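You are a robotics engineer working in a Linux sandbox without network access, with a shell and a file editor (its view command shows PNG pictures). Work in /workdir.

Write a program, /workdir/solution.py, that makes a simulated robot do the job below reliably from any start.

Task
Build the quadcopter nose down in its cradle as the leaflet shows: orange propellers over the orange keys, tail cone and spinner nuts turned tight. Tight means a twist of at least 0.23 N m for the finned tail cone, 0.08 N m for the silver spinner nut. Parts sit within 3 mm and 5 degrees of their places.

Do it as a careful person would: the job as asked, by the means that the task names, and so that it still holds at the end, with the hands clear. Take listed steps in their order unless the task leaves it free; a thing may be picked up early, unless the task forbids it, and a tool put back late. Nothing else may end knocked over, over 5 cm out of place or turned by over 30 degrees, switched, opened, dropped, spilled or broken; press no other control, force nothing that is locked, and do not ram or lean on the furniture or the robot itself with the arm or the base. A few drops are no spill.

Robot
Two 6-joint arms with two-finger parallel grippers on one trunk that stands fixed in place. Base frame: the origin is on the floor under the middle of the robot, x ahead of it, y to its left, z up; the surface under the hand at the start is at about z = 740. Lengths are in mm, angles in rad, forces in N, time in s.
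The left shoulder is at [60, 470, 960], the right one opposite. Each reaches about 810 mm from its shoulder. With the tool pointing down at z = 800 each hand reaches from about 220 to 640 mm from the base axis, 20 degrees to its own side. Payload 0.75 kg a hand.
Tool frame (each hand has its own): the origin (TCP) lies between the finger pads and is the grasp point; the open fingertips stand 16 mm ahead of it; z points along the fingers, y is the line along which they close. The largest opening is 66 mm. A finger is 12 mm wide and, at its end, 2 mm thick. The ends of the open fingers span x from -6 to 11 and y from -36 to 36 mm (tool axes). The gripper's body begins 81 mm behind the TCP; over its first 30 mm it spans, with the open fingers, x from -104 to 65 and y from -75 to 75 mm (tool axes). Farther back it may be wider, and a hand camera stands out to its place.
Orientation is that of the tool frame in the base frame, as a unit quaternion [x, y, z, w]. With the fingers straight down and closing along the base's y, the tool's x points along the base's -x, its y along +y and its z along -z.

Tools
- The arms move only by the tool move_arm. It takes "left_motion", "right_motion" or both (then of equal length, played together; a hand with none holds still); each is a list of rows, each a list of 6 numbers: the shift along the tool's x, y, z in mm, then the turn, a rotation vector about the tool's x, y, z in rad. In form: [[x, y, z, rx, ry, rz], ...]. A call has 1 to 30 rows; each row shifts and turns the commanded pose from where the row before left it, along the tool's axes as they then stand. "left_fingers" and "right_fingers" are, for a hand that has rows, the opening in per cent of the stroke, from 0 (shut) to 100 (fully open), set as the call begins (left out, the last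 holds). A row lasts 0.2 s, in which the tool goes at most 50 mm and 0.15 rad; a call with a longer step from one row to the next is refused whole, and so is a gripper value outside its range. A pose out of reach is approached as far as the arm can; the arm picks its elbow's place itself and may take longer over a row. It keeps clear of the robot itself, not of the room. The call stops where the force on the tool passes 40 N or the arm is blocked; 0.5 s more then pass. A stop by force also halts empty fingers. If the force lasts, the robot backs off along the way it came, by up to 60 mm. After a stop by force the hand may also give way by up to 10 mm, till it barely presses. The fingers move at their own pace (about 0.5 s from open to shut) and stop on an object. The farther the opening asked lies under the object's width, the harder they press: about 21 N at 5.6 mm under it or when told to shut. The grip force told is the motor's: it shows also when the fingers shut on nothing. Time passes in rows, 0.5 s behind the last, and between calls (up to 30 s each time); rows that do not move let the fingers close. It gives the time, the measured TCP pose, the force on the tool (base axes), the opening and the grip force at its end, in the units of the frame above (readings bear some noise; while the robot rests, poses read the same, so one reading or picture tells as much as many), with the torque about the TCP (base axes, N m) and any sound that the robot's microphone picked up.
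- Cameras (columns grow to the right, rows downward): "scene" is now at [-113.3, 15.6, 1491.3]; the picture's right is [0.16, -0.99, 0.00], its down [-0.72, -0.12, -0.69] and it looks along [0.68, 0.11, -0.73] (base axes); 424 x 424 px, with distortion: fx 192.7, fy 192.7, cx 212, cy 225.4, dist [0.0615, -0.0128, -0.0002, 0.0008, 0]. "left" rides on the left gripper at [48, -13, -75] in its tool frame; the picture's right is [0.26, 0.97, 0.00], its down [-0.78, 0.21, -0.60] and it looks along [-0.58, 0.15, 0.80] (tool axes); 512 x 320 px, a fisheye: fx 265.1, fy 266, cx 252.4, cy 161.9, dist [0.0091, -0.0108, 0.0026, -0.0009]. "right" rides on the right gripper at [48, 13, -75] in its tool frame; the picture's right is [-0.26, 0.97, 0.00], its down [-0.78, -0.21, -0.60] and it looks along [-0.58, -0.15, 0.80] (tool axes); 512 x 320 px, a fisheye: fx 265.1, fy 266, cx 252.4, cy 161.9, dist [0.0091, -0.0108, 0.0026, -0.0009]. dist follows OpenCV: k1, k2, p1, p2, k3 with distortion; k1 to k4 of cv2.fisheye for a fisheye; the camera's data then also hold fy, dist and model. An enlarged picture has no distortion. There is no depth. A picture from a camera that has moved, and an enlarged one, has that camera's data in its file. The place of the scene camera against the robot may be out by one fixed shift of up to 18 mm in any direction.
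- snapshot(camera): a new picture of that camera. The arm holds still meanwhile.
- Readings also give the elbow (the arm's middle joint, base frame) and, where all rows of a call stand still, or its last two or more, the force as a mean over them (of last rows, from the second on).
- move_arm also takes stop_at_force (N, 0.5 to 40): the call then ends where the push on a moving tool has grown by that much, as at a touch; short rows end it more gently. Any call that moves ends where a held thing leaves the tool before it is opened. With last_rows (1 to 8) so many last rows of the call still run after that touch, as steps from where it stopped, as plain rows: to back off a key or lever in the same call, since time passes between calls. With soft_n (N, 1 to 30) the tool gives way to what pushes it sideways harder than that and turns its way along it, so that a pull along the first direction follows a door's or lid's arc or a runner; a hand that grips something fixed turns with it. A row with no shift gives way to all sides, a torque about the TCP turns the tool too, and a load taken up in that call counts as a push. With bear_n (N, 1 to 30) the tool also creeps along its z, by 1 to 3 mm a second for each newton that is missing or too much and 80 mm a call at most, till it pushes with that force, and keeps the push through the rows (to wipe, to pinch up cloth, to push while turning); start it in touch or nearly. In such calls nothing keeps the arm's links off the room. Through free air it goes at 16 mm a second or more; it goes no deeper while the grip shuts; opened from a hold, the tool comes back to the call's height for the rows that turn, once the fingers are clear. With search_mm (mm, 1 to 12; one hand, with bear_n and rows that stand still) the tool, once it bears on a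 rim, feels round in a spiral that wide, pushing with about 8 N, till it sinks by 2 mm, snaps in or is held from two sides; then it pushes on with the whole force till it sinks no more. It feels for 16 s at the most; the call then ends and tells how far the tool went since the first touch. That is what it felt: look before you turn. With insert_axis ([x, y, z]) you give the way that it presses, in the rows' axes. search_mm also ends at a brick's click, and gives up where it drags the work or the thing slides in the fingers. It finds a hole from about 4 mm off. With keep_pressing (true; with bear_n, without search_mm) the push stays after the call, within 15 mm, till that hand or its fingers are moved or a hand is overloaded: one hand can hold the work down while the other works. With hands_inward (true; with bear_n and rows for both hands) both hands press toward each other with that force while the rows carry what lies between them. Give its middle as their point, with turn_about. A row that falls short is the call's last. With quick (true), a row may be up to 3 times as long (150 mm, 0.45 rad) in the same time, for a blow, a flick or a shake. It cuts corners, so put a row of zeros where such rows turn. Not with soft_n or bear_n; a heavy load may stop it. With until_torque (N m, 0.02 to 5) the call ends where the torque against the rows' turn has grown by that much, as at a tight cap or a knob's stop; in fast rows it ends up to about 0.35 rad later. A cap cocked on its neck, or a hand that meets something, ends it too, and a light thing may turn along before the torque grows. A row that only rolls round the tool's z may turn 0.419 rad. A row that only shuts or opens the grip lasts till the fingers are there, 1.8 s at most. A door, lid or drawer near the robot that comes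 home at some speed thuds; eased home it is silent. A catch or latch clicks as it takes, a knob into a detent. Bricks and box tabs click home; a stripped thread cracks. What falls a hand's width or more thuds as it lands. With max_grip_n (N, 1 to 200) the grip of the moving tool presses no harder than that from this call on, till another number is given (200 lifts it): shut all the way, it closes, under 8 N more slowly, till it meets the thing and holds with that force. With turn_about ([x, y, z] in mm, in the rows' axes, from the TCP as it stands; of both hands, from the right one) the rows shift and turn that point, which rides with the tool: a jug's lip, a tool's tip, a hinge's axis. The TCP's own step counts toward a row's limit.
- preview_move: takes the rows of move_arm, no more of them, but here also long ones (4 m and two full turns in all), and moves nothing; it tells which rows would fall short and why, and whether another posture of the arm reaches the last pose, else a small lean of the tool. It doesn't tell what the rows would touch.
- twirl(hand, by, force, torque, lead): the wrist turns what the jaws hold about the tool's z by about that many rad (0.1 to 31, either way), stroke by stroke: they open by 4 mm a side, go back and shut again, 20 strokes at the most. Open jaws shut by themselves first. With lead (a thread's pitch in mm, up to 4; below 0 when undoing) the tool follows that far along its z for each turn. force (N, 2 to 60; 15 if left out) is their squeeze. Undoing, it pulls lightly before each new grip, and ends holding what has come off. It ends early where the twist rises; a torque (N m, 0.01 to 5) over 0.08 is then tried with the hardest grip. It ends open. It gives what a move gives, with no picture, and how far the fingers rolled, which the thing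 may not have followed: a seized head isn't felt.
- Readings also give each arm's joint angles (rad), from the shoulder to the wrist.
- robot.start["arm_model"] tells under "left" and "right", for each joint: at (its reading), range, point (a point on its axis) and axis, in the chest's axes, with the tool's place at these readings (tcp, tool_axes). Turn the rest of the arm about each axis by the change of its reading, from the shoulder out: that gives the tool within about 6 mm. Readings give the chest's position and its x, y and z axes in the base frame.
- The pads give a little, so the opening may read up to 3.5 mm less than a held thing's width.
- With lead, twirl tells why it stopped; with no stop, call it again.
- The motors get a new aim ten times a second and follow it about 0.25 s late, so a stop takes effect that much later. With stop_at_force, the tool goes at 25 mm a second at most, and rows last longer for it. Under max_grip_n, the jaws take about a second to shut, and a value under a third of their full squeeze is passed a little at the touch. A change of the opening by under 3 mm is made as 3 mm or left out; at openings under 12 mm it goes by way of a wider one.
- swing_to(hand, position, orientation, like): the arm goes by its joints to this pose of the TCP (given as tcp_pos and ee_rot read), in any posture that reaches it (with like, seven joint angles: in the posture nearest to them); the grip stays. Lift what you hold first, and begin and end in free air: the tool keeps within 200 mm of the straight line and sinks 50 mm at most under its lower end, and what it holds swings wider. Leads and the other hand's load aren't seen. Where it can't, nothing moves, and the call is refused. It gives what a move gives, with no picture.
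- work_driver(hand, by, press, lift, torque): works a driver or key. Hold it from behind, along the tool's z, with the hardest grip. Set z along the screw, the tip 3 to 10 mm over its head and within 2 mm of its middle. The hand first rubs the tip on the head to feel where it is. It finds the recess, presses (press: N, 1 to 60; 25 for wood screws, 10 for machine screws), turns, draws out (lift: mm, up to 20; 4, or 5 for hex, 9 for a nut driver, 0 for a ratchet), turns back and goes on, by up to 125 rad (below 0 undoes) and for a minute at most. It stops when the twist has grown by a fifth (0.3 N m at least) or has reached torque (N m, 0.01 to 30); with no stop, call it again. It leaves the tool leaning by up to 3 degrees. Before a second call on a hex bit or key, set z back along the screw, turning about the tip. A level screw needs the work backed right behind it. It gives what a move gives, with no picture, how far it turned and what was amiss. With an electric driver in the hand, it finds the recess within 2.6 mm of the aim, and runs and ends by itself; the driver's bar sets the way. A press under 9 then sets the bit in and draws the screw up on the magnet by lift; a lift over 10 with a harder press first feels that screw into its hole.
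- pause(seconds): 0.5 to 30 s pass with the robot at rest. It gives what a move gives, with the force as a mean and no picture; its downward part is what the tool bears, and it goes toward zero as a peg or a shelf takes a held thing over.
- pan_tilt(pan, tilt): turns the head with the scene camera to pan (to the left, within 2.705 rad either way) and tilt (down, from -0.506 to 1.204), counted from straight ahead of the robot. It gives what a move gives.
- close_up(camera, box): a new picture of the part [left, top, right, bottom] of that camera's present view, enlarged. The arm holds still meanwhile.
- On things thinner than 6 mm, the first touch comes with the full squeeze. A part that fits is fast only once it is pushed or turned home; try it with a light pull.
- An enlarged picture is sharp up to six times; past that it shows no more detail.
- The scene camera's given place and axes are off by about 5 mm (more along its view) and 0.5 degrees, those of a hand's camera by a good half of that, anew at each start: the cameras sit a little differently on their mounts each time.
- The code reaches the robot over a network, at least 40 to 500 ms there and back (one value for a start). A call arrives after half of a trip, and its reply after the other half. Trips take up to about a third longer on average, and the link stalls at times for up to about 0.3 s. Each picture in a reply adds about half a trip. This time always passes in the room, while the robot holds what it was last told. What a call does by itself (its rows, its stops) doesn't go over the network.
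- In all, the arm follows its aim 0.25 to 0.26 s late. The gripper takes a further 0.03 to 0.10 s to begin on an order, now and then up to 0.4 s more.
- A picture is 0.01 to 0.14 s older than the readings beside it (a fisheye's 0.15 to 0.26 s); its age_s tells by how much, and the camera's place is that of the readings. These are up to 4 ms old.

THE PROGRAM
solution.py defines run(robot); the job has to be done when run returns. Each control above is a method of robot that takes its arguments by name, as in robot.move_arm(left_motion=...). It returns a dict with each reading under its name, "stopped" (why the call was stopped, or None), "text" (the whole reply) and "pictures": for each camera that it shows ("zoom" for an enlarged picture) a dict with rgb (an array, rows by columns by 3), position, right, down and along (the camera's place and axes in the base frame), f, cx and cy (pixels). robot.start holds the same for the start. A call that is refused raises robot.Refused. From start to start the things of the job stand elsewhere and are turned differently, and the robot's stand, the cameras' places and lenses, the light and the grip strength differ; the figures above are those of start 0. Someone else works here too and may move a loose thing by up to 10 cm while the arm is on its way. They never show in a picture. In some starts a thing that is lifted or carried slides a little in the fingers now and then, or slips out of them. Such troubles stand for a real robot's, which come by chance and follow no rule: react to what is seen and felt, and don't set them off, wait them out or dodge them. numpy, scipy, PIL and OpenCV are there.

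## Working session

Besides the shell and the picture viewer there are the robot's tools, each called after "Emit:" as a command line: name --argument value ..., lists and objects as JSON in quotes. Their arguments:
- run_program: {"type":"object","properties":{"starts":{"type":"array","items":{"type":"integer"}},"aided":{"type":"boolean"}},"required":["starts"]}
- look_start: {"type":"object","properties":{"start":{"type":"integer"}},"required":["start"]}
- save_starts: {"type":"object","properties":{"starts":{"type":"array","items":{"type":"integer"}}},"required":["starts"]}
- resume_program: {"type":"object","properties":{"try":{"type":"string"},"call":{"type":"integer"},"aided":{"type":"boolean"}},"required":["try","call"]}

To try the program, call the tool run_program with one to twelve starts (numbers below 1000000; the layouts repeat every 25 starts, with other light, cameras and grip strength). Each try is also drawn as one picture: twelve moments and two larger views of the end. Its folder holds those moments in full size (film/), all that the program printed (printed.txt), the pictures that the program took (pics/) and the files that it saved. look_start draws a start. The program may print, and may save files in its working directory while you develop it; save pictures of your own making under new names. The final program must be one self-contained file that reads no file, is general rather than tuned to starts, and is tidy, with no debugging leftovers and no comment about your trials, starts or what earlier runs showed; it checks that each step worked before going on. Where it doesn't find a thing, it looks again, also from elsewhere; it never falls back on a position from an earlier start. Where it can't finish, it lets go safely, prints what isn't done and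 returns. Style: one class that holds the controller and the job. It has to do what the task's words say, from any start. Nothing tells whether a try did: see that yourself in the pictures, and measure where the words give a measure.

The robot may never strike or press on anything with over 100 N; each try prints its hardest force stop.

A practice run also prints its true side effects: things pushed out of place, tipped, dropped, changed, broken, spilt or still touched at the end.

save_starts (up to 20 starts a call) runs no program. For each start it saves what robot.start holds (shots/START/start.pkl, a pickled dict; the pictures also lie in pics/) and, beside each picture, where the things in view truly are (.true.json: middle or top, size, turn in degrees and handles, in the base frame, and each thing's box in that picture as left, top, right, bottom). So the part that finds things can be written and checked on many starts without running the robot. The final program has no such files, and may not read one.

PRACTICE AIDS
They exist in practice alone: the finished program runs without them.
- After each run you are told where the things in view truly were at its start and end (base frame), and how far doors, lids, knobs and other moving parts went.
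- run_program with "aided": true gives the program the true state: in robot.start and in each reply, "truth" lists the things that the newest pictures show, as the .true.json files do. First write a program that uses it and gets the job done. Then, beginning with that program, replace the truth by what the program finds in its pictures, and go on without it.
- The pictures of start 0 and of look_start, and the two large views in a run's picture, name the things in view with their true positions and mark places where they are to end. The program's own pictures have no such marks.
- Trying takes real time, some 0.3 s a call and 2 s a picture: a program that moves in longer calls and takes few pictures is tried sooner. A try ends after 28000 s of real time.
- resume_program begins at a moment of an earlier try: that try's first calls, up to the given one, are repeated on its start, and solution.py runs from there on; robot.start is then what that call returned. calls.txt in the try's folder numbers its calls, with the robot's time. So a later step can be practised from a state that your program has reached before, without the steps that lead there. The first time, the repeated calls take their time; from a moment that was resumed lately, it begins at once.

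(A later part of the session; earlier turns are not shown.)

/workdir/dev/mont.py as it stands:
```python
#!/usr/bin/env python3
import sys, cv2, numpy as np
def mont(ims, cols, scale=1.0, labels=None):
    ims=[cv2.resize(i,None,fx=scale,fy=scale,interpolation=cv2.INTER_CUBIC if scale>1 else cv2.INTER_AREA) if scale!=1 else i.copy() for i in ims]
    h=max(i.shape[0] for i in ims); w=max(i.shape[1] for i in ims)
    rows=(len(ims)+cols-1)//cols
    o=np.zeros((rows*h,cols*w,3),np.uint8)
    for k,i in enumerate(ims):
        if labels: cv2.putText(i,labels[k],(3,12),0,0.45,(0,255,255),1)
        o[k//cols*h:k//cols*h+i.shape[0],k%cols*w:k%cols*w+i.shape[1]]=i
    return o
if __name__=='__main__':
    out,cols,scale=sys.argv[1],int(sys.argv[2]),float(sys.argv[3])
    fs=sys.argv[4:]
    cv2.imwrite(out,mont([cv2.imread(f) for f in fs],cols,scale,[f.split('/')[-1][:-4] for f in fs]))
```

Emit:
run_program --starts '[0]'

```text
start 0: the program ran to its end; ended at 11 s after 28 calls; force stops 0; side effects: none; picture: runs/003_start0/film.png
truly, at the start (base frame, mm): keyed fuselage middle [483.0, -61.0, 832.0], turned -90.0 degrees; green slim pack middle [548.0, 71.0, 770.0], turned 57.0 degrees; round controller middle [372.0, 56.0, 753.0], turned -172.0 degrees; motor wing middle [306.0, 296.0, 775.0], turned -82.0 degrees; orange propeller middle [353.0, -62.0, 761.0], turned -70.0 degrees; motor wing middle [594.0, 470.0, 777.0], turned 45.0 degrees; white propeller middle [354.0, -169.0, 761.0], turned -70.0 degrees; motor wing middle [513.0, 271.0, 775.0], turned -178.0 degrees; orange propeller middle [403.0, -62.0, 761.0], turned -70.0 degrees; motor wing middle [542.0, 173.0, 775.0], turned 101.0 degrees; white propeller middle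 [404.0, -169.0, 761.0], turned -70.0 degrees; finned tail cone middle [676.0, -133.0, 775.0], turned -110.0 degrees; silver spinner nut middle [599.0, -335.0, 749.0], turned -121.0 degrees; silver spinner nut middle [319.0, 125.0, 749.0], turned -112.0 degrees; silver spinner nut middle [400.0, -314.0, 749.0], turned 31.0 degrees; silver spinner nut middle [413.0, -254.0, 755.0], turned -63.0 degrees
truly, at the end (base frame, mm): keyed fuselage middle [483.0, -61.0, 832.0], turned -90.0 degrees; green slim pack middle [548.0, 71.0, 770.0], turned 57.0 degrees; round controller middle [372.0, 56.0, 753.0], turned -172.0 degrees; motor wing middle [306.0, 296.0, 775.0], turned -82.0 degrees; orange propeller middle [353.0, -62.0, 761.0], turned -70.0 degrees; motor wing middle [594.0, 470.0, 777.0], turned 45.0 degrees; white propeller middle [354.0, -169.0, 761.0], turned -70.0 degrees; motor wing middle [513.0, 271.0, 775.0], turned -178.0 degrees; orange propeller middle [403.0, -62.0, 761.0], turned -70.0 degrees; motor wing middle [542.0, 173.0, 775.0], turned 101.0 degrees; white propeller middle [404.0, -169.0, 761.0], turned -70.0 degrees; finned tail cone middle [676.0, -133.0, 775.0], turned -110.0 degrees; silver spinner nut middle [599.0, -335.0, 749.0], turned -121.0 degrees; silver spinner nut middle [319.0, 125.0, 749.0], turned -112.0 degrees; silver spinner nut middle [400.0, -314.0, 749.0], turned 31.0 degrees; silver spinner nut middle [413.0, -254.0, 755.0], turned -63.0 degrees
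0
right_gripper_force: 0.1
right_joint angles: [0.593, -0.101, 0.0, 1.628, -0.002, 1.632, 0.59]
right_elbow: [84.1, -453.9, 1264.9]
chest position: [0.0, 0.1, 960.1]
chest axes: [[1.0, 0.0, 0.0], [0.0, 1.0, 0.0], [0.0, 0.0, 1.0]]
head pan, tilt: [0.164, 0.812]
dt 0.5121645927429199
taken
dt 0.34758615493774414
9.46 times; it has an f, cx and cy of its own
dt 0.4513254165649414
9.46 times; it has an f, cx and cy of its own
dt 0.3612060546875
9.44 times; it has an f, cx and cy of its own
dt 0.31005382537841797
9.46 times; it has an f, cx and cy of its own
dt 0.3452320098876953
8.51 times; it has an f, cx and cy of its own
dt 0.6683886051177979
8.57 times; it has an f, cx and cy of its own
dt 0.3611879348754883
8.49 times; it has an f, cx and cy of its own
dt 0.3307924270629883
8.51 times; it has an f, cx and cy of its own
dt 0.40450620651245117
8.49 times; it has an f, cx and cy of its own
dt 0.34240102767944336
8.51 times; it has an f, cx and cy of its own
dt 0.33666419982910156
8.51 times; it has an f, cx and cy of its own
dt 0.3822789192199707
8.56 times; it has an f, cx and cy of its own
dt 0.37517333030700684
8.60 times; it has an f, cx and cy of its own
dt 0.30272817611694336
8.63 times; it has an f, cx and cy of its own
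dt 0.2069249153137207
{'stopped': None, 'text': 'left hand would fall short: row 2 (row 2: the arm is stretched; short by 302.0 mm and 0.0 rad; no clear posture reaches the last pose from here)', 'left hand would fall short': 'row 2 (row 2: the arm is stretched; short by 302.0 mm and 0.0 rad; no clear posture reaches the last pose from here)', 'pictures': {}}
dt 0.7337751388549805
time: 9.9
left_tcp_pos: [326.4, 143.0, 1000.0]
left_ee_rot: [0.002, 1.0, 0.009, -0.006]
left_ft_force: [-3.1, 3.5, -1.7]
left_wrist_torque: [0.04, 0.01, -0.03]
left_grip_width: 66.0
left_gripper_force: 0.1
left_joint angles: [0.888, 0.237, 0.0, 1.459, -0.002, 1.468, 0.883]
left_elbow: [141.1, 369.9, 1237.0]
right_tcp_pos: [328.5, -134.8, 998.8]
right_ee_rot: [-0.002, 1.0, -0.009, -0.006]
right_ft_force: [-2.1, -2.6, 0.1]
right_wrist_torque: [-0.02, 0.02, 0.03]
right_grip_width: 66.0
right_gripper_force: 0.1
right_joint angles: [0.895, 0.265, 0.0, 1.424, 0.0, 1.475, 0.89]
right_elbow: [144.9, -364.1, 1234.0]
left joints allow a turn about the tool's z of: [3.84, -2.094]
right joints allow a turn about the tool's z of: [2.094, -3.84]
chest position: [0.0, 0.1, 960.1]
chest axes: [[1.0, 0.0, 0.0], [0.0, 1.0, 0.0], [0.0, 0.0, 1.0]]
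head pan, tilt: [0.164, 0.812]
```

```bash
ls /workdir/runs
```

```text
002_start0
003_start0
```

```bash
cd /workdir; head -60 runs/003_start0/printed.txt | cut -c1-400; ls runs/003_start0/pics/*.png | tr '\n' ' ' | sed 's#runs/003_start0/pics/##g'; python3 - <<'E'
import cv2,sys,glob
sys.path.insert(0,'dev')
from mont import mont
fs=sorted(glob.glob('runs/003_start0/pics/*zoom.png'))[-8:]
ims=[cv2.imread(f)[::-1,::-1].copy() for f in fs]
order=[7,5,3,1,6,4,2,0]
cv2.imwrite('v/a.png',mont([ims[k] for k in order],4,0.95))
E
```

```text
/workdir/runs/003_start0 ['.link', 'solution.py', 'printed.txt', 'pics'] 2 True 3.13.15 (main, Aug  5 2026, 12:25:43) [GCC 15.3.0]
dt 0.7468521595001221
time: 2.2
left_tcp_pos: [325.5, 375.9, 1079.5]
left_ee_rot: [0.0, 1.0, 0.003, -0.007]
left_ft_force: [3.0, -0.8, 1.9]
left_wrist_torque: [0.01, -0.02, 0.06]
left_grip_width: 66.0
left_gripper_force: 0.0
left_joint angles: [0.34, -0.244, 0.0, 1.77, 0.0, 1.632, 0.34]
left_elbow: [46.0, 475.1, 1265.0]
right_tcp_pos: [330.1, -288.3, 1078.4]
right_ee_rot: [-0.001, 1.0, -0.005, -0.005]
right_ft_force: [3.1, 1.7, 0.6]
right_wrist_torque: [0.02, -0.06, -0.02]
right_grip_width: 66.0
right_gripper_force: 0.1
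right_joint angles: [0.593, -0.101, 0.0, 1.627, -0.002, 1.632, 0.59]
right_elbow: [84.1, -454.0, 1264.0]
left joints allow a turn about the tool's z of: [3.316, -2.618]
right joints allow a turn about the tool's z of: [2.443, -3.491]
chest position: [0.0, 0.1, 960.1]
chest axes: [[1.0, 0.0, 0.0], [0.0, 1.0, 0.0], [0.0, 0.0, 1.0]]
head pan, tilt: [0.164, 0.812]
dict_keys(['stopped', 'text', 'time', 'left_tcp_pos', 'left_ee_rot', 'left_ft_force', 'left_wrist_torque', 'left_grip_width', 'left_gripper_force', 'left_joint angles', 'left_elbow', 'right_tcp_pos', 'right_ee_rot', 'right_ft_force', 'right_wrist_torque', 'right_grip_width', 'right_gripper_force', 'right_joint angles', 'right_elbow', "left joints allow a turn about the tool's z of", "right joints 
dt 0.32536864280700684
time: 3.2
left_tcp_pos: [325.2, 376.1, 1079.4]
left_ee_rot: [0.0, 1.0, 0.003, -0.007]
left_ft_force: [3.2, -2.2, 1.0]
left_mean force: [2.63, -1.28, 1.3]
left_wrist_torque: [-0.05, -0.02, 0.04]
left_grip_width: 66.0
left_gripper_force: 0.1
left_joint angles: [0.34, -0.246, 0.0, 1.772, 0.0, 1.634, 0.339]
left_elbow: [46.0, 475.1, 1265.0]
right_tcp_pos: [330.0, -288.5, 1078.3]
right_ee_rot: [-0.001, 1.0, -0.005, -0.006]
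right_ft_force: [2.1, 3.7, 0.7]
right_mean force: [2.29, 2.01, 1.4]
right_wrist_torque: [0.0, -0.03, -0.03]
right_grip_width: 66.0
right_gripper_force: 0.0
right_joint angles: [0.593, -0.101, 0.0, 1.627, -0.002, 1.632, 0.59]
right_elbow: [84.1, -454.0, 1264.0]
left joints allow a turn about the tool's z of: [3.316, -2.618]
chest position: [0.0, 0.1, 960.1]
chest axes: [[1.0, 0.0, 0.0], [0.0, 1.0, 0.0], [0.0, 0.0, 1.0]]
head pan, tilt: [0.164, 0.812]
dt 0.4453768730163574
time: 4.8
left_tcp_pos: [325.1, 376.2, 1079.3]
left_ee_rot: [0.001, 1.0, 0.003, -0.008]
left_ft_force: [2.4, -1.2, 1.5]
left_mean force: [2.01, -1.25, 1.28]
left_wrist_torque: [-0.05, 0.01, 0.05]
left_grip_width: 66.0
left_gripper_force: 0.1
left_joint angles: [0.34, -0.246, 0.0, 1.772, 0.0, 1.634, 0.337]
left_elbow: [46.0, 475.1, 1265.0]
000_left.png 000_right.png 000_scene.png 004_scene.png 005_zoom.png 006_zoom.png 007_zoom.png 008_zoom.png 009_zoom.png 010_zoom.png 011_zoom.png 012_zoom.png 013_zoom.png 014_zoom.png 015_zoom.png 016_zoom.png 017_zoom.png 018_zoom.png 021_zoom.png 023_zoom.png 024_zoom.png 025_zoom.png 026_zoom.png 027_zoom.png 028_zoom.png 029_zoom.png 
```

View /workdir/v/a.png

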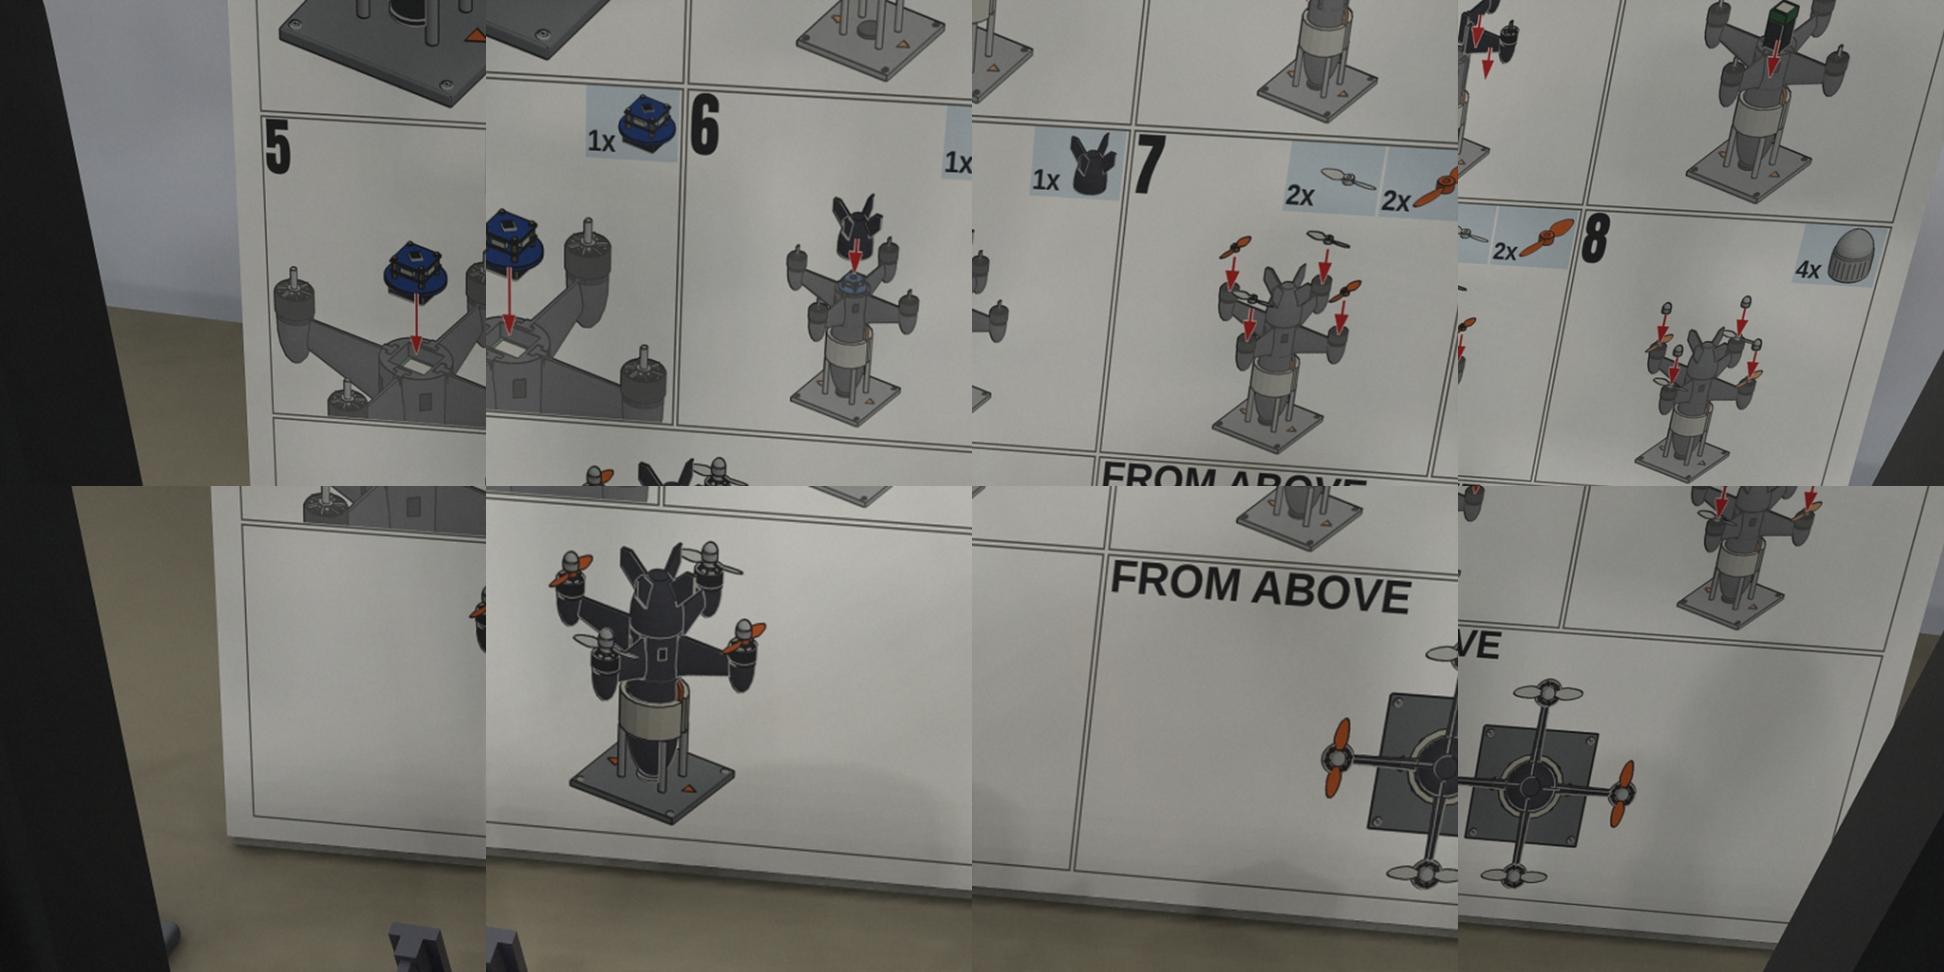

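```bash
cd /workdir; python3 dev/mont.py v/a.png 4 1 runs/003_start0/pics/00[5-9]_zoom.png runs/003_start0/pics/01[0-6]_zoom.png
```

```text
(no output)
```

View /workdir/v/a.png

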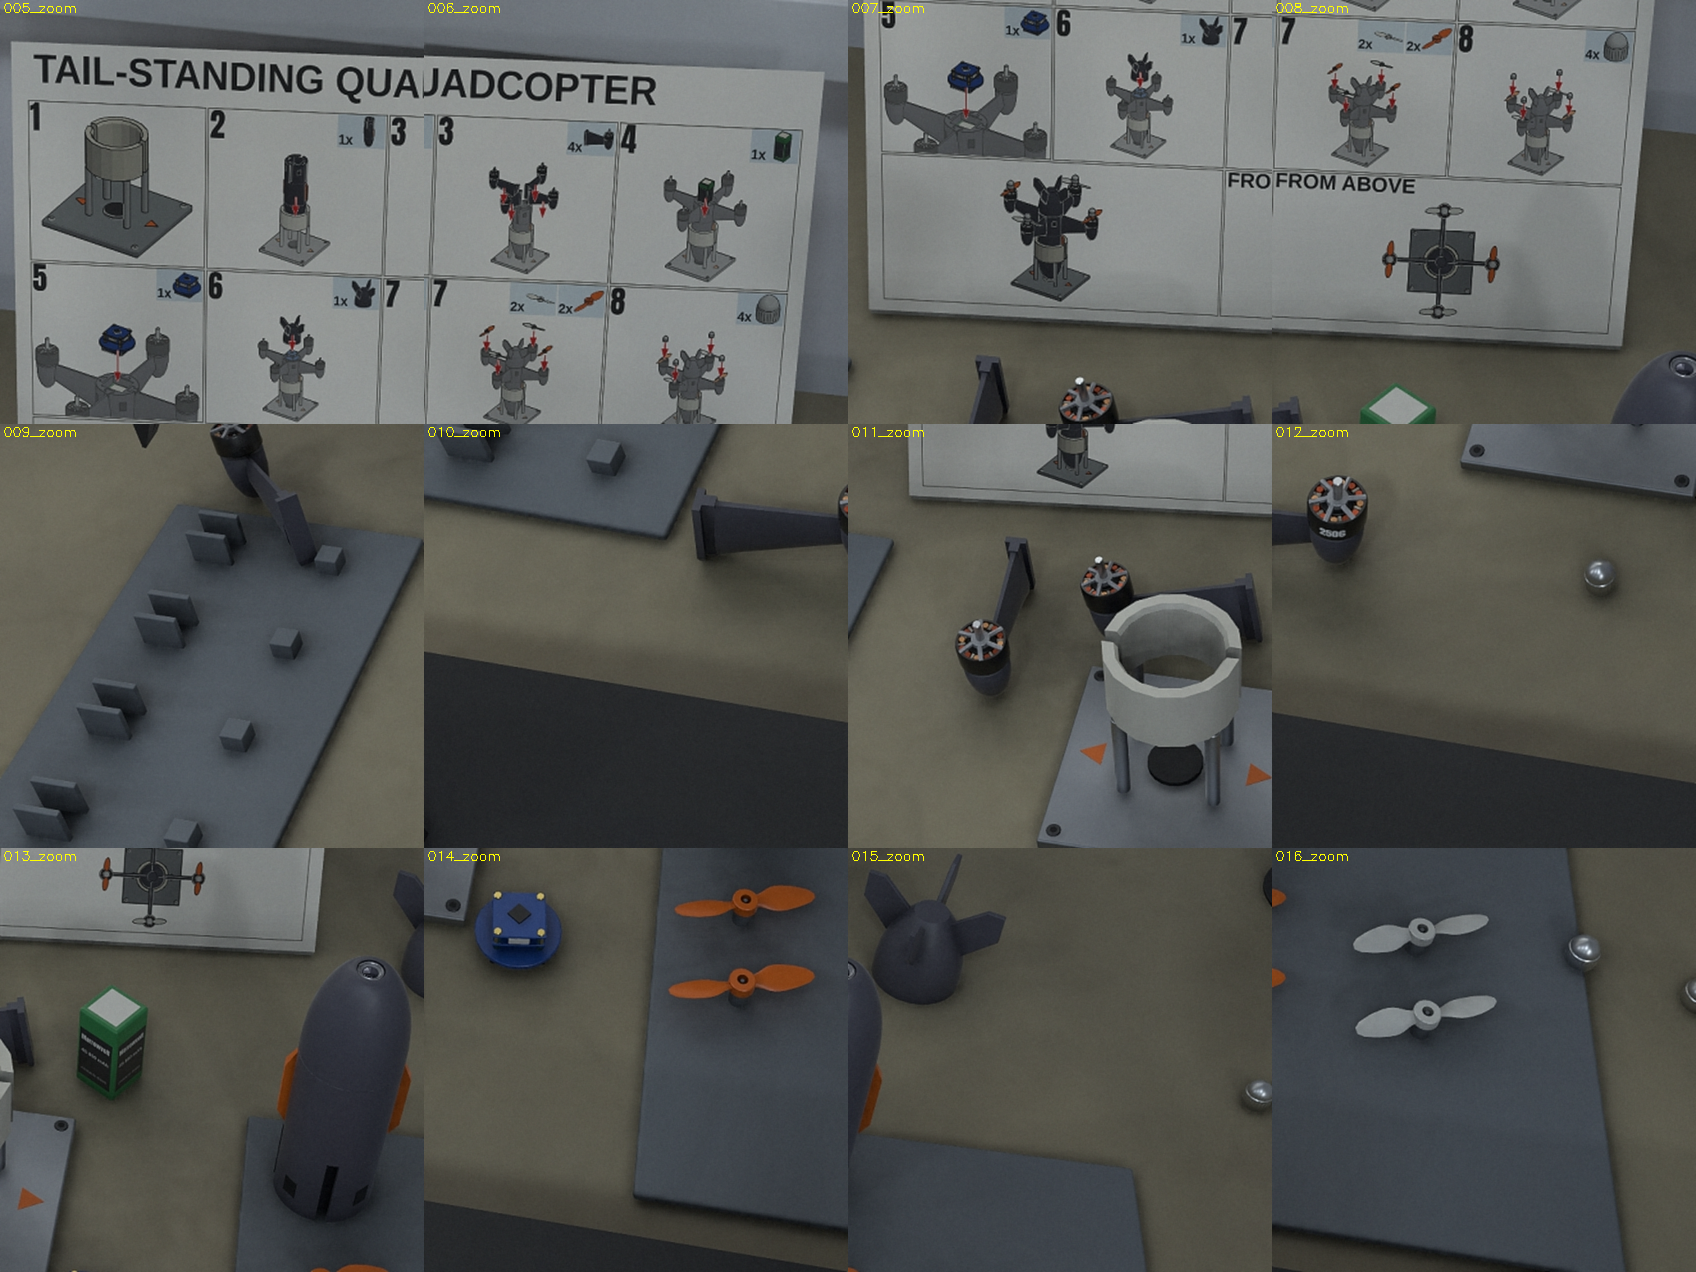

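```bash
cd /workdir; pip list 2>/dev/null | head -30; which gcc g++ cc; python3 - <<'E'
import cv2,pickle,json,numpy as np
for s in range(12):
    d=pickle.load(open(f'shots/{s}/start.pkl','rb'))
    p=d['pictures']['scene']
    rgb=p['rgb'].astype(float)
    T=json.load(open(f'shots/{s}/pics/000_scene.true.json'))['things']
    print(s,'chest',d['chest position'],d['head pan, tilt'],np.round(p['position']),p['f'],p['cx'],p['cy'],p['rgb'].shape,d['arm_model']['left']['point'][1],d['left_tcp_pos'],d['right_tcp_pos'], d['pictures']['left']['f'],d['pictures']['left']['cx'],d['pictures']['left']['cy'],d['left_grip_width'])
px={0:(206,185),1:(670-460,132),2:(1150-920,178),3:(224,540-340),4:(667-460,508-340),5:(1105-920,466-340),6:(192,842-680),7:(643-460,823-680),8:(1113-920,840-680),9:(166,1168-1020),10:(688-460,1138-1020),11:(1087-920,1128-1020)}
for s,(u,v) in px.items():
    d=pickle.load(open(f'shots/{s}/start.pkl','rb'));p=d['pictures']['scene']
    u=100+u/2;v=140+v/2
    K=np.array([[p['f'],0,p['cx']],[0,p['fy'],p['cy']],[0,0,1]])
    x,y=cv2.undistortPoints(np.array([[[u,v]]]),K,p['dist'])[0,0]
    r=p['right']*x+p['down']*y+p['along']
    P=p['position']+r*(848-p['position'][2])/r[2]
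    print(s,P.round(),'L',np.hypot(P[0]-60,P[1]-470).round(),'R',np.hypot(P[0]-60,P[1]+470).round())
E
```

```text
0 chest [0.0, 0.1, 960.1] [0.164, 0.812] [-113.   16. 1491.] 192.7 212.0 225.4 (424, 424, 3) [60.0, 470.0, 0.0] [325.5, 138.7, 997.3] [328.0, -130.9, 997.7] 265.1 252.4 161.9 66.0
1 chest [-0.1, 0.0, 960.1] [-0.204, 0.897] [-120.  -18. 1483.] 206.2 212.0 225.4 (424, 424, 3) [60.0, 470.0, 0.0] [288.8, 18.0, 1062.8] [325.9, -262.1, 1113.1] 265.1 252.4 161.9 66.0
2 chest [-0.1, 0.0, 960.1] [0.169, 0.806] [-113.   16. 1492.] 182.0 212.0 225.4 (424, 424, 3) [60.0, 470.0, 0.0] [264.6, 118.1, 1072.7] [335.9, -106.5, 1027.9] 265.1 252.4 161.9 66.0
3 chest [-0.0, -0.1, 960.0] [-0.012, 0.74] [-1.080e+02 -1.000e+00  1.498e+03] 200.2 212.0 225.4 (424, 424, 3) [60.0, 470.0, 0.0] [337.2, 104.4, 996.1] [369.6, -193.6, 997.7] 265.1 252.4 161.9 65.9
4 chest [0.2, 0.3, 960.0] [-0.038, 0.82] [-113.   -4. 1490.] 176.8 212.0 225.4 (424, 424, 3) [60.0, 470.0, 0.0] [343.5, 81.0, 1027.4] [362.0, -209.2, 1027.9] 265.1 252.4 161.9 66.0
5 chest [-0.1, 0.0, 960.1] [-0.166, 0.939] [-122.  -14. 1480.] 223.6 212.0 225.4 (424, 424, 3) [60.0, 470.0, 0.0] [350.1, 42.7, 995.3] [332.9, -253.1, 1080.8] 265.1 252.4 161.9 65.9
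6 chest [-0.0, 0.0, 960.0] [0.101, 0.801] [-112.   10. 1492.] 168.2 212.0 225.4 (424, 424, 3) [60.0, 470.0, 0.0] [301.7, 186.4, 1083.4] [336.4, -104.9, 996.4] 265.1 252.4 161.9 66.0
7 chest [-0.0, -0.1, 960.0] [-0.206, 0.922] [-122.  -18. 1481.] 193.1 212.0 225.4 (424, 424, 3) [60.0, 470.0, 0.0] [288.3, -5.1, 1045.0] [288.4, -383.0, 1087.3] 265.1 252.4 161.9 65.9
8 chest [0.0, 0.1, 960.1] [0.052, 0.845] [-114.    5. 1488.] 161.0 212.0 225.4 (424, 424, 3) [60.0, 470.0, 0.0] [274.9, 90.5, 1067.3] [315.5, -158.6, 1091.0] 265.1 252.4 161.9 66.1
9 chest [-0.0, -0.1, 960.1] [0.014, 0.871] [-1.160e+02  1.000e+00  1.486e+03] 182.6 212.0 225.4 (424, 424, 3) [60.0, 470.0, 0.0] [310.4, 171.2, 1114.2] [339.0, -95.7, 996.5] 265.1 252.4 161.9 66.0
10 chest [-0.0, 0.0, 959.8] [0.386, 0.963] [-129.   32. 1478.] 159.6 212.0 225.4 (424, 424, 3) [60.0, 470.0, 0.0] [325.7, 379.5, 1097.3] [286.2, 15.1, 994.9] 265.1 252.4 161.9 66.0
11 chest [-0.0, 0.1, 960.0] [-0.056, 0.972] [-124.   -5. 1477.] 172.0 212.0 225.4 (424, 424, 3) [60.0, 470.0, 0.0] [318.6, 155.0, 1066.3] [374.2, -184.5, 997.3] 265.1 252.4 161.9 66.1
0 [439. 148. 848.] L 498.0 R 725.0
1 [ 486. -114.  848.] L 723.0 R 555.0
2 [475. 102. 848.] L 555.0 R 706.0
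3 [507.  -9. 848.] L 655.0 R 642.0
4 [498.  15. 848.] L 631.0 R 654.0
5 [448. -35. 848.] L 637.0 R 583.0
6 [533. 163. 848.] L 564.0 R 790.0
7 [442. -44. 848.] L 640.0 R 572.0
8 [487. 122. 848.] L 551.0 R 730.0
9 [491. 150. 848.] L 537.0 R 755.0
10 [441. 252. 848.] L 439.0 R 816.0
11 [504. 104. 848.] L 575.0 R 726.0which: no gcc in (/usr/local/sbin:/usr/local/bin:/usr/sbin:/usr/bin:/sbin:/bin)
which: no g++ in (/usr/local/sbin:/usr/local/bin:/usr/sbin:/usr/bin:/sbin:/bin)
which: no cc in (/usr/local/sbin:/usr/local/bin:/usr/sbin:/usr/bin:/sbin:/bin)
```

```bash
cd /workdir; cat > dev/kin.py <<'E'
import numpy as np, cv2
from scipy.spatial.transform import Rotation as Rot
SIDE={'left':-1,'right':1}
LO=np.array([-3.05,-1.815,0.035,-3.05,-1.83,-3.05]); HI=np.array([3.05,1.22,3.1,3.05,2.199,3.05])
def rx(a): c,s=np.cos(a),np.sin(a); return np.array([[1,0,0],[0,c,-s],[0,s,c]])
def ry(a): c,s=np.cos(a),np.sin(a); return np.array([[c,0,s],[0,1,0],[-s,0,c]])
def rz(a): c,s=np.cos(a),np.sin(a); return np.array([[c,-s,0],[s,c,0],[0,0,1]])
def pose(R=None,p=(0,0,0)):
    T=np.eye(4)
    if R is not None: T[:3,:3]=R
    T[:3,3]=p; return T
def inv(T): return pose(T[:3,:3].T,-T[:3,:3].T@T[:3,3])
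def rexp(v): return cv2.Rodrigues(np.asarray(v,float))[0]
def rlog(R): return Rot.from_matrix(R).as_rotvec()
def unit(v): v=np.asarray(v,float); return v/np.linalg.norm(v)
TOOL=199.75
def fk(hand,q,full=False):
    s=SIDE[hand]; S=np.array([60,-470*s,960.])
    R1=rz(s*q[0]); R2=R1@ry(q[1]); E=S+R2@[60,0,300]
    R3=R2@ry(q[2]-np.pi/2); W=E+R3[:,0]*300
    R4=R3@rx(s*q[3]); R6=R4@ry(q[4])@rx(s*q[5])
    T=pose(R6@ry(np.pi/2),W+R6[:,0]*TOOL)
    if full: return T,np.array([S,S,E,W,W,W]),np.array([s*R1[:,2],R1[:,1],R1[:,1],s*R3[:,0],R4[:,1],s*R6[:,0]])
    return T
def wrap(a): return (a+np.pi)%(2*np.pi)-np.pi
def ik(hand,T):
    s=SIDE[hand]; S=np.array([60,-470*s,960.])
    W=T[:3,3]-T[:3,2]*TOOL-S; a1=np.arctan2(W[1],W[0]); r=np.hypot(W[0],W[1]); d=np.linalg.norm(W); L1=np.hypot(60,300)
    if d>L1+299.5: return []
    A=np.arccos((L1**2+d*d-300**2)/(2*L1*d)); B=np.arccos((300**2+d*d-L1**2)/(600*d)); el=np.arctan2(W[2],r)
    q2=np.arctan2(300,60)-el-A; q3=B-el+np.pi/2-q2
    M=(rz(a1)@ry(q2+q3-np.pi/2)).T@T[:3,:3]@ry(-np.pi/2)
    q5=np.arccos(np.clip(M[0,0],-1,1)); a4=np.arctan2(M[1,0],-M[2,0]); a6=np.arctan2(M[0,1],M[0,2])
    out=[]
    for q in ([s*a1,q2,q3,s*a4,q5,s*a6],[s*a1,q2,q3,wrap(s*a4+np.pi),-q5,wrap(s*a6+np.pi)]):
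        q=np.array(q)
        if (q>LO).all() and (q<HI).all(): out.append(q)
    return out
def aim(p,z,xhint):
    z=unit(z); x=unit(np.asarray(xhint,float)-z*np.dot(xhint,z)); return pose(np.c_[x,np.cross(z,x),z],p)
def mount(hand):
    s=SIDE[hand]
    r=np.array([-0.2588*s,0.9659,0]); a=np.array([-0.58,-0.155*s,0.80]); a=unit(a-r*(a@r))
    return pose(np.c_[r,np.cross(a,r),a],[48,13*s,-75])
E
cat > dev/bot.py <<'E'
import numpy as np, pickle, cv2
from kin import *
class Bot:
    def __init__(s,robot):
        s.r=robot; s.last=robot.start; s.log=[]
        s.cmd={h:s.T(h) for h in SIDE}; s.pic0=robot.start.get('pictures')
        s.fish=dict(f=265.1,fy=266.0,cx=252.4,cy=161.9,dist=np.array([0.0091,-0.0108,0.0026,-0.0009]))
    def T(s,h): return pose(Rot.from_quat(s.last[h+'_ee_rot']).as_matrix(),s.last[h+'_tcp_pos'])
    def q(s,h): return np.array(s.last[h+'_joint angles'])[[0,1,3,4,5,6]]
    def call(s,name,**k):
        r=getattr(s.r,name)(**k)
        if 'time' in r: s.last=r
        if r['stopped']: print('STOP',name,r['stopped'])
        return r
    def rows(s,h,T,v=30,w=0.1):
        A=s.cmd[h]; dp=T[:3,3]-A[:3,3]; dr=rlog(A[:3,:3].T@T[:3,:3])
        n=int(max(1,np.ceil(np.linalg.norm(dp)/v),np.ceil(np.linalg.norm(dr)/w)))
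        return [[*((A[:3,:3]@rexp(dr*i/n)).T@dp/n),*(dr/n)] for i in range(n)]
    def go(s,h,T,v=30,w=0.1,fingers=None,**k):
        rows=s.rows(h,T,v,w)
        if fingers is not None: k[h+'_fingers']=fingers
        for i in range(0,len(rows),30):
            r=s.call('move_arm',**{h+'_motion':[list(map(float,x)) for x in rows[i:i+30]]},**k)
            if r['stopped']: s.cmd[h]=s.T(h); return r
        s.cmd[h]=T.copy(); return r
    def swing(s,h,q):
        T=fk(h,q); r=s.call('swing_to',hand=h,position=T[:3,3].tolist(),orientation=Rot.from_matrix(T[:3,:3]).as_quat().tolist(),like=[*q[:2],0,*q[2:]])
        s.cmd[h]=T; return r
    def keep(s,tag,cam,r):
        p=list(r['pictures'].values())[0]
        s.log.append(dict(tag=tag,cam=cam,pic=p,read={k:v for k,v in s.last.items() if k not in('pictures','text','truth','arm_model')},cmd=dict(s.cmd),truth=r.get('truth')))
        return p
    def snap(s,cam,tag=''): return s.keep(tag,cam,s.r.snapshot(camera=cam))
    def zoom(s,cam,uv,half,tag=''):
        W,H=(424,424) if cam=='scene' else (512,320)
        u=np.clip(uv[0],half,W-half); v=np.clip(uv[1],min(half,H/2),max(H-half,H/2))
        return s.keep(tag,cam,s.r.close_up(camera=cam,box=[int(u-half),int(max(0,v-half)),int(u+half),int(min(H,v+half))]))
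    def uv(s,h,P):
        c=inv(s.T(h)@mount(h))@np.r_[P,1]; r=np.hypot(c[0],c[1]); th=np.arctan2(r,c[2])
        return 252.4+265.1*th*c[0]/r,161.9+266*th*c[1]/r
    def save(s): pickle.dump(s.log,open('log.pkl','wb'))
def lookpose(h,P,az,el,d,up=0.0):
    """tool pose whose camera sees P from azimuth az, elevation el, distance d, 'up' rad above the picture's middle"""
    v=-np.array([np.cos(az)*np.cos(el),np.sin(az)*np.cos(el),np.sin(el)])
    best=None
    for roll in np.radians(np.arange(-180,180,15)):
        C=aim(np.array(P)-v*d,v,[np.sin(az),-np.cos(az),0])@pose(rz(roll)@rx(-up))
        T=C@inv(mount(h))
        for q in ik(h,T):
            low=min((T@np.array([x,y,z,1]))[2] for x,y,z in [(0,36,16),(0,-36,16),(-104,75,-81),(-104,-75,-81),(65,75,-81),(65,-75,-81)])
            c=abs(q[3])+0.3*abs(q[5])+(q[4]<0.3)*3+max(0,900-low)*0.03
            if best is None or c<best[0]: best=(c,T,q,low)
    return best
E
python3 - <<'E'
import sys,pickle; sys.path.insert(0,'dev')
from bot import *
np.set_printoptions(precision=4,suppress=True)
for s in range(3):
  d=pickle.load(open(f'shots/{s}/start.pkl','rb'))
  for h in SIDE:
    q=np.array(d['arm_model'][h]['at'])[[0,1,3,4,5,6]]
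    T=fk(h,q); print(T[:3,3]-d[h+'_tcp_pos'],T[:3,3]-np.array(d['arm_model'][h]['tcp'])-[0,0,960],rlog(T[:3,:3]@np.array(d['arm_model'][h]['tool_axes'])),ik(h,T)[0]-q)
    p=d['pictures'][h]; C=pose(np.c_[p['right'],p['down'],p['along']],p['position'])
    print((inv(T)@C)[:3].ravel())
print(mount('left'))
E
```

```text
[ 0.0818 -0.2088  0.0083] [ 0.1818 -0.4088 -0.0917] [-0.0001  0.0008 -0.0007] [ 0.  0. -0.  0.  0.  0.]
[  0.2566  -0.7756  -0.5767  48.348    0.9665   0.2057   0.1534 -12.764
  -0.0004  -0.5968   0.8024 -74.373 ]
[ 0.3433  0.7179 -0.1732] [ 0.1433  0.3179 -0.0732] [0.     0.0007 0.0009] [ 0. -0.  0.  0. -0.  0.]
[ -0.2572  -0.7755  -0.5764  48.6374   0.9664  -0.2067  -0.1531  12.8423
  -0.0005  -0.5964   0.8026 -74.5464]
[ 0.0353 -0.423  -0.2496] [ 0.1353 -0.323  -0.2496] [-0.      0.0008 -0.0008] [ 0.  0. -0.  0.  0.  0.]
[  0.2558  -0.7753  -0.5774  48.7705   0.9667   0.2047   0.1534 -12.683
  -0.0007  -0.5975   0.8019 -74.6042]
[0.3493 0.2547 0.0832] [0.2493 0.2547 0.0832] [0.     0.0008 0.0009] [ 0. -0.  0. -0.  0.  0.]
[ -0.2583  -0.775   -0.5767  48.0304   0.966   -0.2076  -0.1534  11.8665
  -0.0008  -0.5969   0.8023 -74.2561]
[ 0.1869 -0.2976 -0.0192] [ 0.1869 -0.3976 -0.0192] [-0.      0.0007 -0.0007] [ 0.  0. -0.  0.  0.  0.]
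[  0.2579  -0.7755  -0.5764  48.6799   0.9662   0.2063   0.1548 -12.3127
  -0.0011  -0.5968   0.8024 -74.4761]
[ 0.2382  0.5473 -0.1573] [ 0.1382  0.3473 -0.1573] [0.0001 0.0008 0.0008] [ 0.  0. -0.  0.  0.  0.]
[ -0.2553  -0.776   -0.5767  47.9733   0.9669  -0.2054  -0.1515  11.6186
  -0.0008  -0.5962   0.8027 -74.4303]
[[  0.2588  -0.7726  -0.5798  48.    ]
 [  0.9659   0.207    0.1553 -13.    ]
 [  0.      -0.6002   0.7998 -75.    ]
 [  0.       0.       0.       1.    ]]
```

```bash
cd /workdir; python3 - <<'E'
s=open('dev/kin.py').read()
s=s[:s.index('def mount')]+'''def mount(hand):
    s=SIDE[hand]; t=np.radians(36.6); u=np.radians(14.9)*s
    r=np.array([-np.sin(u),np.cos(u),0]); a=np.array([-np.sin(t)*np.cos(u),-np.sin(t)*np.sin(u),np.cos(t)])
    return pose(np.c_[r,np.cross(a,r),a],[48.3,12.6*s,-74.5])
'''
open('dev/kin.py','w').write(s)
E
cat > solution.py <<'E'
import sys; sys.path.insert(0,'/workdir/dev')
from bot import *
def run(robot):
    b=Bot(robot)
    down=lambda p: aim(p,[0,0,-1],[-1,0,0])
    b.go('right',down([300,-350,1100]))
    def view(h,tag,P,az,el,d,size,up=0.25):
        best=lookpose(h,P,np.radians(az),np.radians(el),d,up)
        if best is None or best[3]<860: print('skip',tag,az,el,best and best[3]); return
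        T=b.cmd[h].copy()
        if T[2,3]<1020:
            T[2,3]=1020; b.go(h,T)
        U=best[1].copy(); U[2,3]=max(U[2,3],1020)
        q=ik(h,U)
        try:
            b.swing(h,min(q,key=lambda x:abs(x-best[2]).sum()) if q else best[2])
        except robot.Refused as e:
            print('refused',tag,az,el,e); return
        b.go(h,best[1])
        b.call('pause',seconds=0.5)
        print(tag,az,el,np.round(b.q(h),2),np.round(b.T(h)[:3,3]-best[1][:3,3],1))
        b.snap(h,tag); b.zoom(h,b.uv(h,P),max(43,265*size/d*0.6),tag)
    for az,el in [(180,85),(180,60),(180,35),(140,50),(100,45),(220,55),(90,70)]: view('left','cradle',[439,148,800],az,el,260,190)
    for az,el in [(180,88),(180,50),(180,25),(90,45),(130,40),(250,50),(100,70)]: view('left','wing',[306,296,775],az,el,220,120)
    for az,el in [(180,80),(180,45),(120,35),(150,30)]: view('left','ctrl',[372,56,753],az,el,230,60)
    for az,el in [(180,80),(120,30)]: view('left','nut',[319,125,749],az,el,230,30)
    b.go('left',down([300,350,1100]))
    for az,el in [(180,80),(180,40),(220,25),(270,25),(260,50),(200,15)]: view('right','fus',[483,-61,832],az,el,250,190)
    for az,el in [(200,75),(200,45),(250,40),(230,25)]: view('right','cone',[676,-133,775],az,el,230,100)
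    for az,el in [(180,88),(200,45),(250,35),(280,30)]: view('right','prop',[353,-62,761],az,el,200,90)
    for az,el in [(230,75),(230,55)]: view('right','pack',[548,71,770],az,el,260,80)
    b.save()
E
```

```text
(no output)
```

Emit:
run_program --starts '[0]' --aided true

```text
start 0: the program ran to its end; ended at 158 s after 151 calls; force stops 0; side effects: tq body is still touched; picture: runs/004_start0/film.png
truly, at the start (base frame, mm): keyed fuselage middle [483.0, -61.0, 832.0], turned -90.0 degrees; green slim pack middle [548.0, 71.0, 770.0], turned 57.0 degrees; round controller middle [372.0, 56.0, 753.0], turned -172.0 degrees; motor wing middle [306.0, 296.0, 775.0], turned -82.0 degrees; orange propeller middle [353.0, -62.0, 761.0], turned -70.0 degrees; motor wing middle [594.0, 470.0, 777.0], turned 45.0 degrees; white propeller middle [354.0, -169.0, 761.0], turned -70.0 degrees; motor wing middle [513.0, 271.0, 775.0], turned -178.0 degrees; orange propeller middle [403.0, -62.0, 761.0], turned -70.0 degrees; motor wing middle [542.0, 173.0, 775.0], turned 101.0 degrees; white propeller middle [404.0, -169.0, 761.0], turned -70.0 degrees; finned tail cone middle [676.0, -133.0, 775.0], turned -110.0 degrees; silver spinner nut middle [599.0, -335.0, 749.0], turned -121.0 degrees; silver spinner nut middle [319.0, 125.0, 749.0], turned -112.0 degrees; silver spinner nut middle [400.0, -314.0, 749.0], turned 31.0 degrees; silver spinner nut middle [413.0, -254.0, 755.0], turned -63.0 degrees
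truly, at the end (base frame, mm): keyed fuselage middle [489.0, -68.0, 832.0], turned -89.0 degrees; green slim pack middle [548.0, 71.0, 770.0], turned 57.0 degrees; round controller middle [372.0, 56.0, 753.0], turned -172.0 degrees; motor wing middle [306.0, 296.0, 775.0], turned -82.0 degrees; orange propeller middle [353.0, -62.0, 761.0], turned -70.0 degrees; motor wing middle [594.0, 470.0, 777.0], turned 45.0 degrees; white propeller middle [354.0, -169.0, 761.0], turned -70.0 degrees; motor wing middle [513.0, 271.0, 775.0], turned -178.0 degrees; orange propeller middle [403.0, -62.0, 761.0], turned -70.0 degrees; motor wing middle [542.0, 173.0, 775.0], turned 101.0 degrees; white propeller middle [404.0, -169.0, 761.0], turned -70.0 degrees; finned tail cone middle [676.0, -133.0, 775.0], turned -110.0 degrees; silver spinner nut middle [599.0, -335.0, 749.0], turned -121.0 degrees; silver spinner nut middle [319.0, 125.0, 749.0], turned -112.0 degrees; craft parts holder middle [384.0, -137.0, 752.0], turned -90.0 degrees; leaflet middle [750.0, 170.0, 873.0], turned -84.0 degrees
cradle 180 85 [ 0.72  0.91  0.47  0.02  2.1  -0.05] [-2.7 -0.3 -8.6]
cradle 180 60 [ 0.82  0.22  1.65 -0.04  1.11  0.81] [-0.4  0.5 -4.4]
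cradle 180 35 [ 1.16  0.15  2.02 -0.7   0.87  1.34] [-1.3  2.  -2.5]
cradle 140 50 [ 0.71  0.02  1.99 -0.01  0.83 -0.24] [-4.1  1.2 -3.3]
cradle 100 45 [ 0.35  0.21  1.79  0.45  1.08 -1.29] [-1.1  0.8 -2.4]
cradle 220 55 [ 1.02  0.97  0.51 -0.37  2.07  0.39] [-1.8  1.5 -9.2]
cradle 90 70 [ 0.62  0.52  1.17  0.03  1.58 -0.96] [ -1.5  -0.  -11.4]
wing 180 88 [ 0.62  0.22  1.86  0.01  1.42 -0.18] [-1.7 -0.7 -2.1]
wing 180 50 [ 1.   -0.27  2.53 -0.38  0.76  1.  ] [-1.1  0.1 -4.3]
skip wing 180 25 829.0777197328008
wing 90 45 [ 0.05 -0.04  2.34  0.49  1.   -1.86] [-1.5  1.4 -1.2]
skip wing 130 40 848.1853653464485
wing 250 50 [ 0.97  0.17  1.99 -0.26  1.19  2.06] [-1.2  1.1  1.1]
wing 100 70 [ 0.57 -0.09  2.22 -0.04  1.04 -1.07] [-0.9 -0.9  0.2]
ctrl 180 80 [0.94 0.89 0.75 0.02 1.77 0.17] [-0.9  4.1 -9.6]
skip ctrl 180 45 847.8657157814221
skip ctrl 120 35 824.3808024807762
skip ctrl 150 30 821.2949607152465
nut 180 80 [0.94 0.53 1.4  0.02 1.47 0.18] [ 1.2  2.2 -2.4]
skip nut 120 30 820.2757882217738
fus 180 80 [0.67 0.78 0.64 0.28 1.65 1.22] [  0.6  -3.6 -11.8]
fus 180 40 [ 1.14  0.57  1.23 -0.57  1.36  0.56] [-1.1 -1.7 -7.2]
fus 220 25 [ 0.98  0.12  2.18 -1.3   0.4   0.74] [-1.2 -2.  -4.5]
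fus 270 25 [ 0.29  0.51  1.53  0.83  1.15 -1.71] [-2.4 -1.  -4.5]
fus 260 50 [ 0.61  0.36  1.43  0.17  1.06 -1.33] [-1.  -3.1 -5.6]
fus 200 15 [ 1.16  0.24  2.17 -1.56  0.61  1.87] [ 0.3 -1.8 -1.3]
cone 200 75 [0.5  0.71 1.16 0.01 0.64 2.76] [ -2.7  -2.3 -10.1]
cone 200 45 [0.5  0.73 1.1  0.04 0.92 0.1 ] [-1.8 -1.8 -5.9]
cone 250 40 [ 0.26  1.08  0.49  0.46  1.39 -1.04] [-1.5 -0.7 -8.6]
skip cone 230 25 837.1296558381597
skip prop 180 88 856.1236873318105
skip prop 200 45 834.9889811261692
skip prop 250 35 823.6721757289911
skip prop 280 30 817.2757882217738
pack 230 75 [0.83 0.77 0.99 0.03 0.77 2.82] [ -3.4  -3.9 -13.9]
pack 230 55 [0.72 1.03 0.44 0.32 1.41 0.27] [-3.4  2.4 -6.7]
```

```bash
cd /workdir; cat > dev/show.py <<'E'
import sys,pickle,cv2,glob,numpy as np
from mont import mont
def load(run): return pickle.load(open(glob.glob(f'/workdir/runs/{int(run):03d}_*')[0]+'/log.pkl','rb'))
def bgr(e,g=0.7): return (255*(e['pic']['rgb'][...,::-1]/255.)**g).astype(np.uint8)
if __name__=='__main__':
    L=load(sys.argv[1]); cols=int(sys.argv[2]); sc=float(sys.argv[3]); sel=sys.argv[4:]
    idx=[]
    for a in sel:
        if a.isdigit(): idx.append(int(a))
        else: idx+=[i for i,e in enumerate(L) if e['tag']==a.rstrip('*') and (('dist' in e['pic'])==a.endswith('*'))]
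    cv2.imwrite('/workdir/v/a.png',mont([bgr(L[i]) for i in idx],cols,sc,[f"{i} {L[i]['tag']}" for i in idx]))
E
python3 dev/show.py 4 4 0.9 cradle wing
```

```text
(no output)
```

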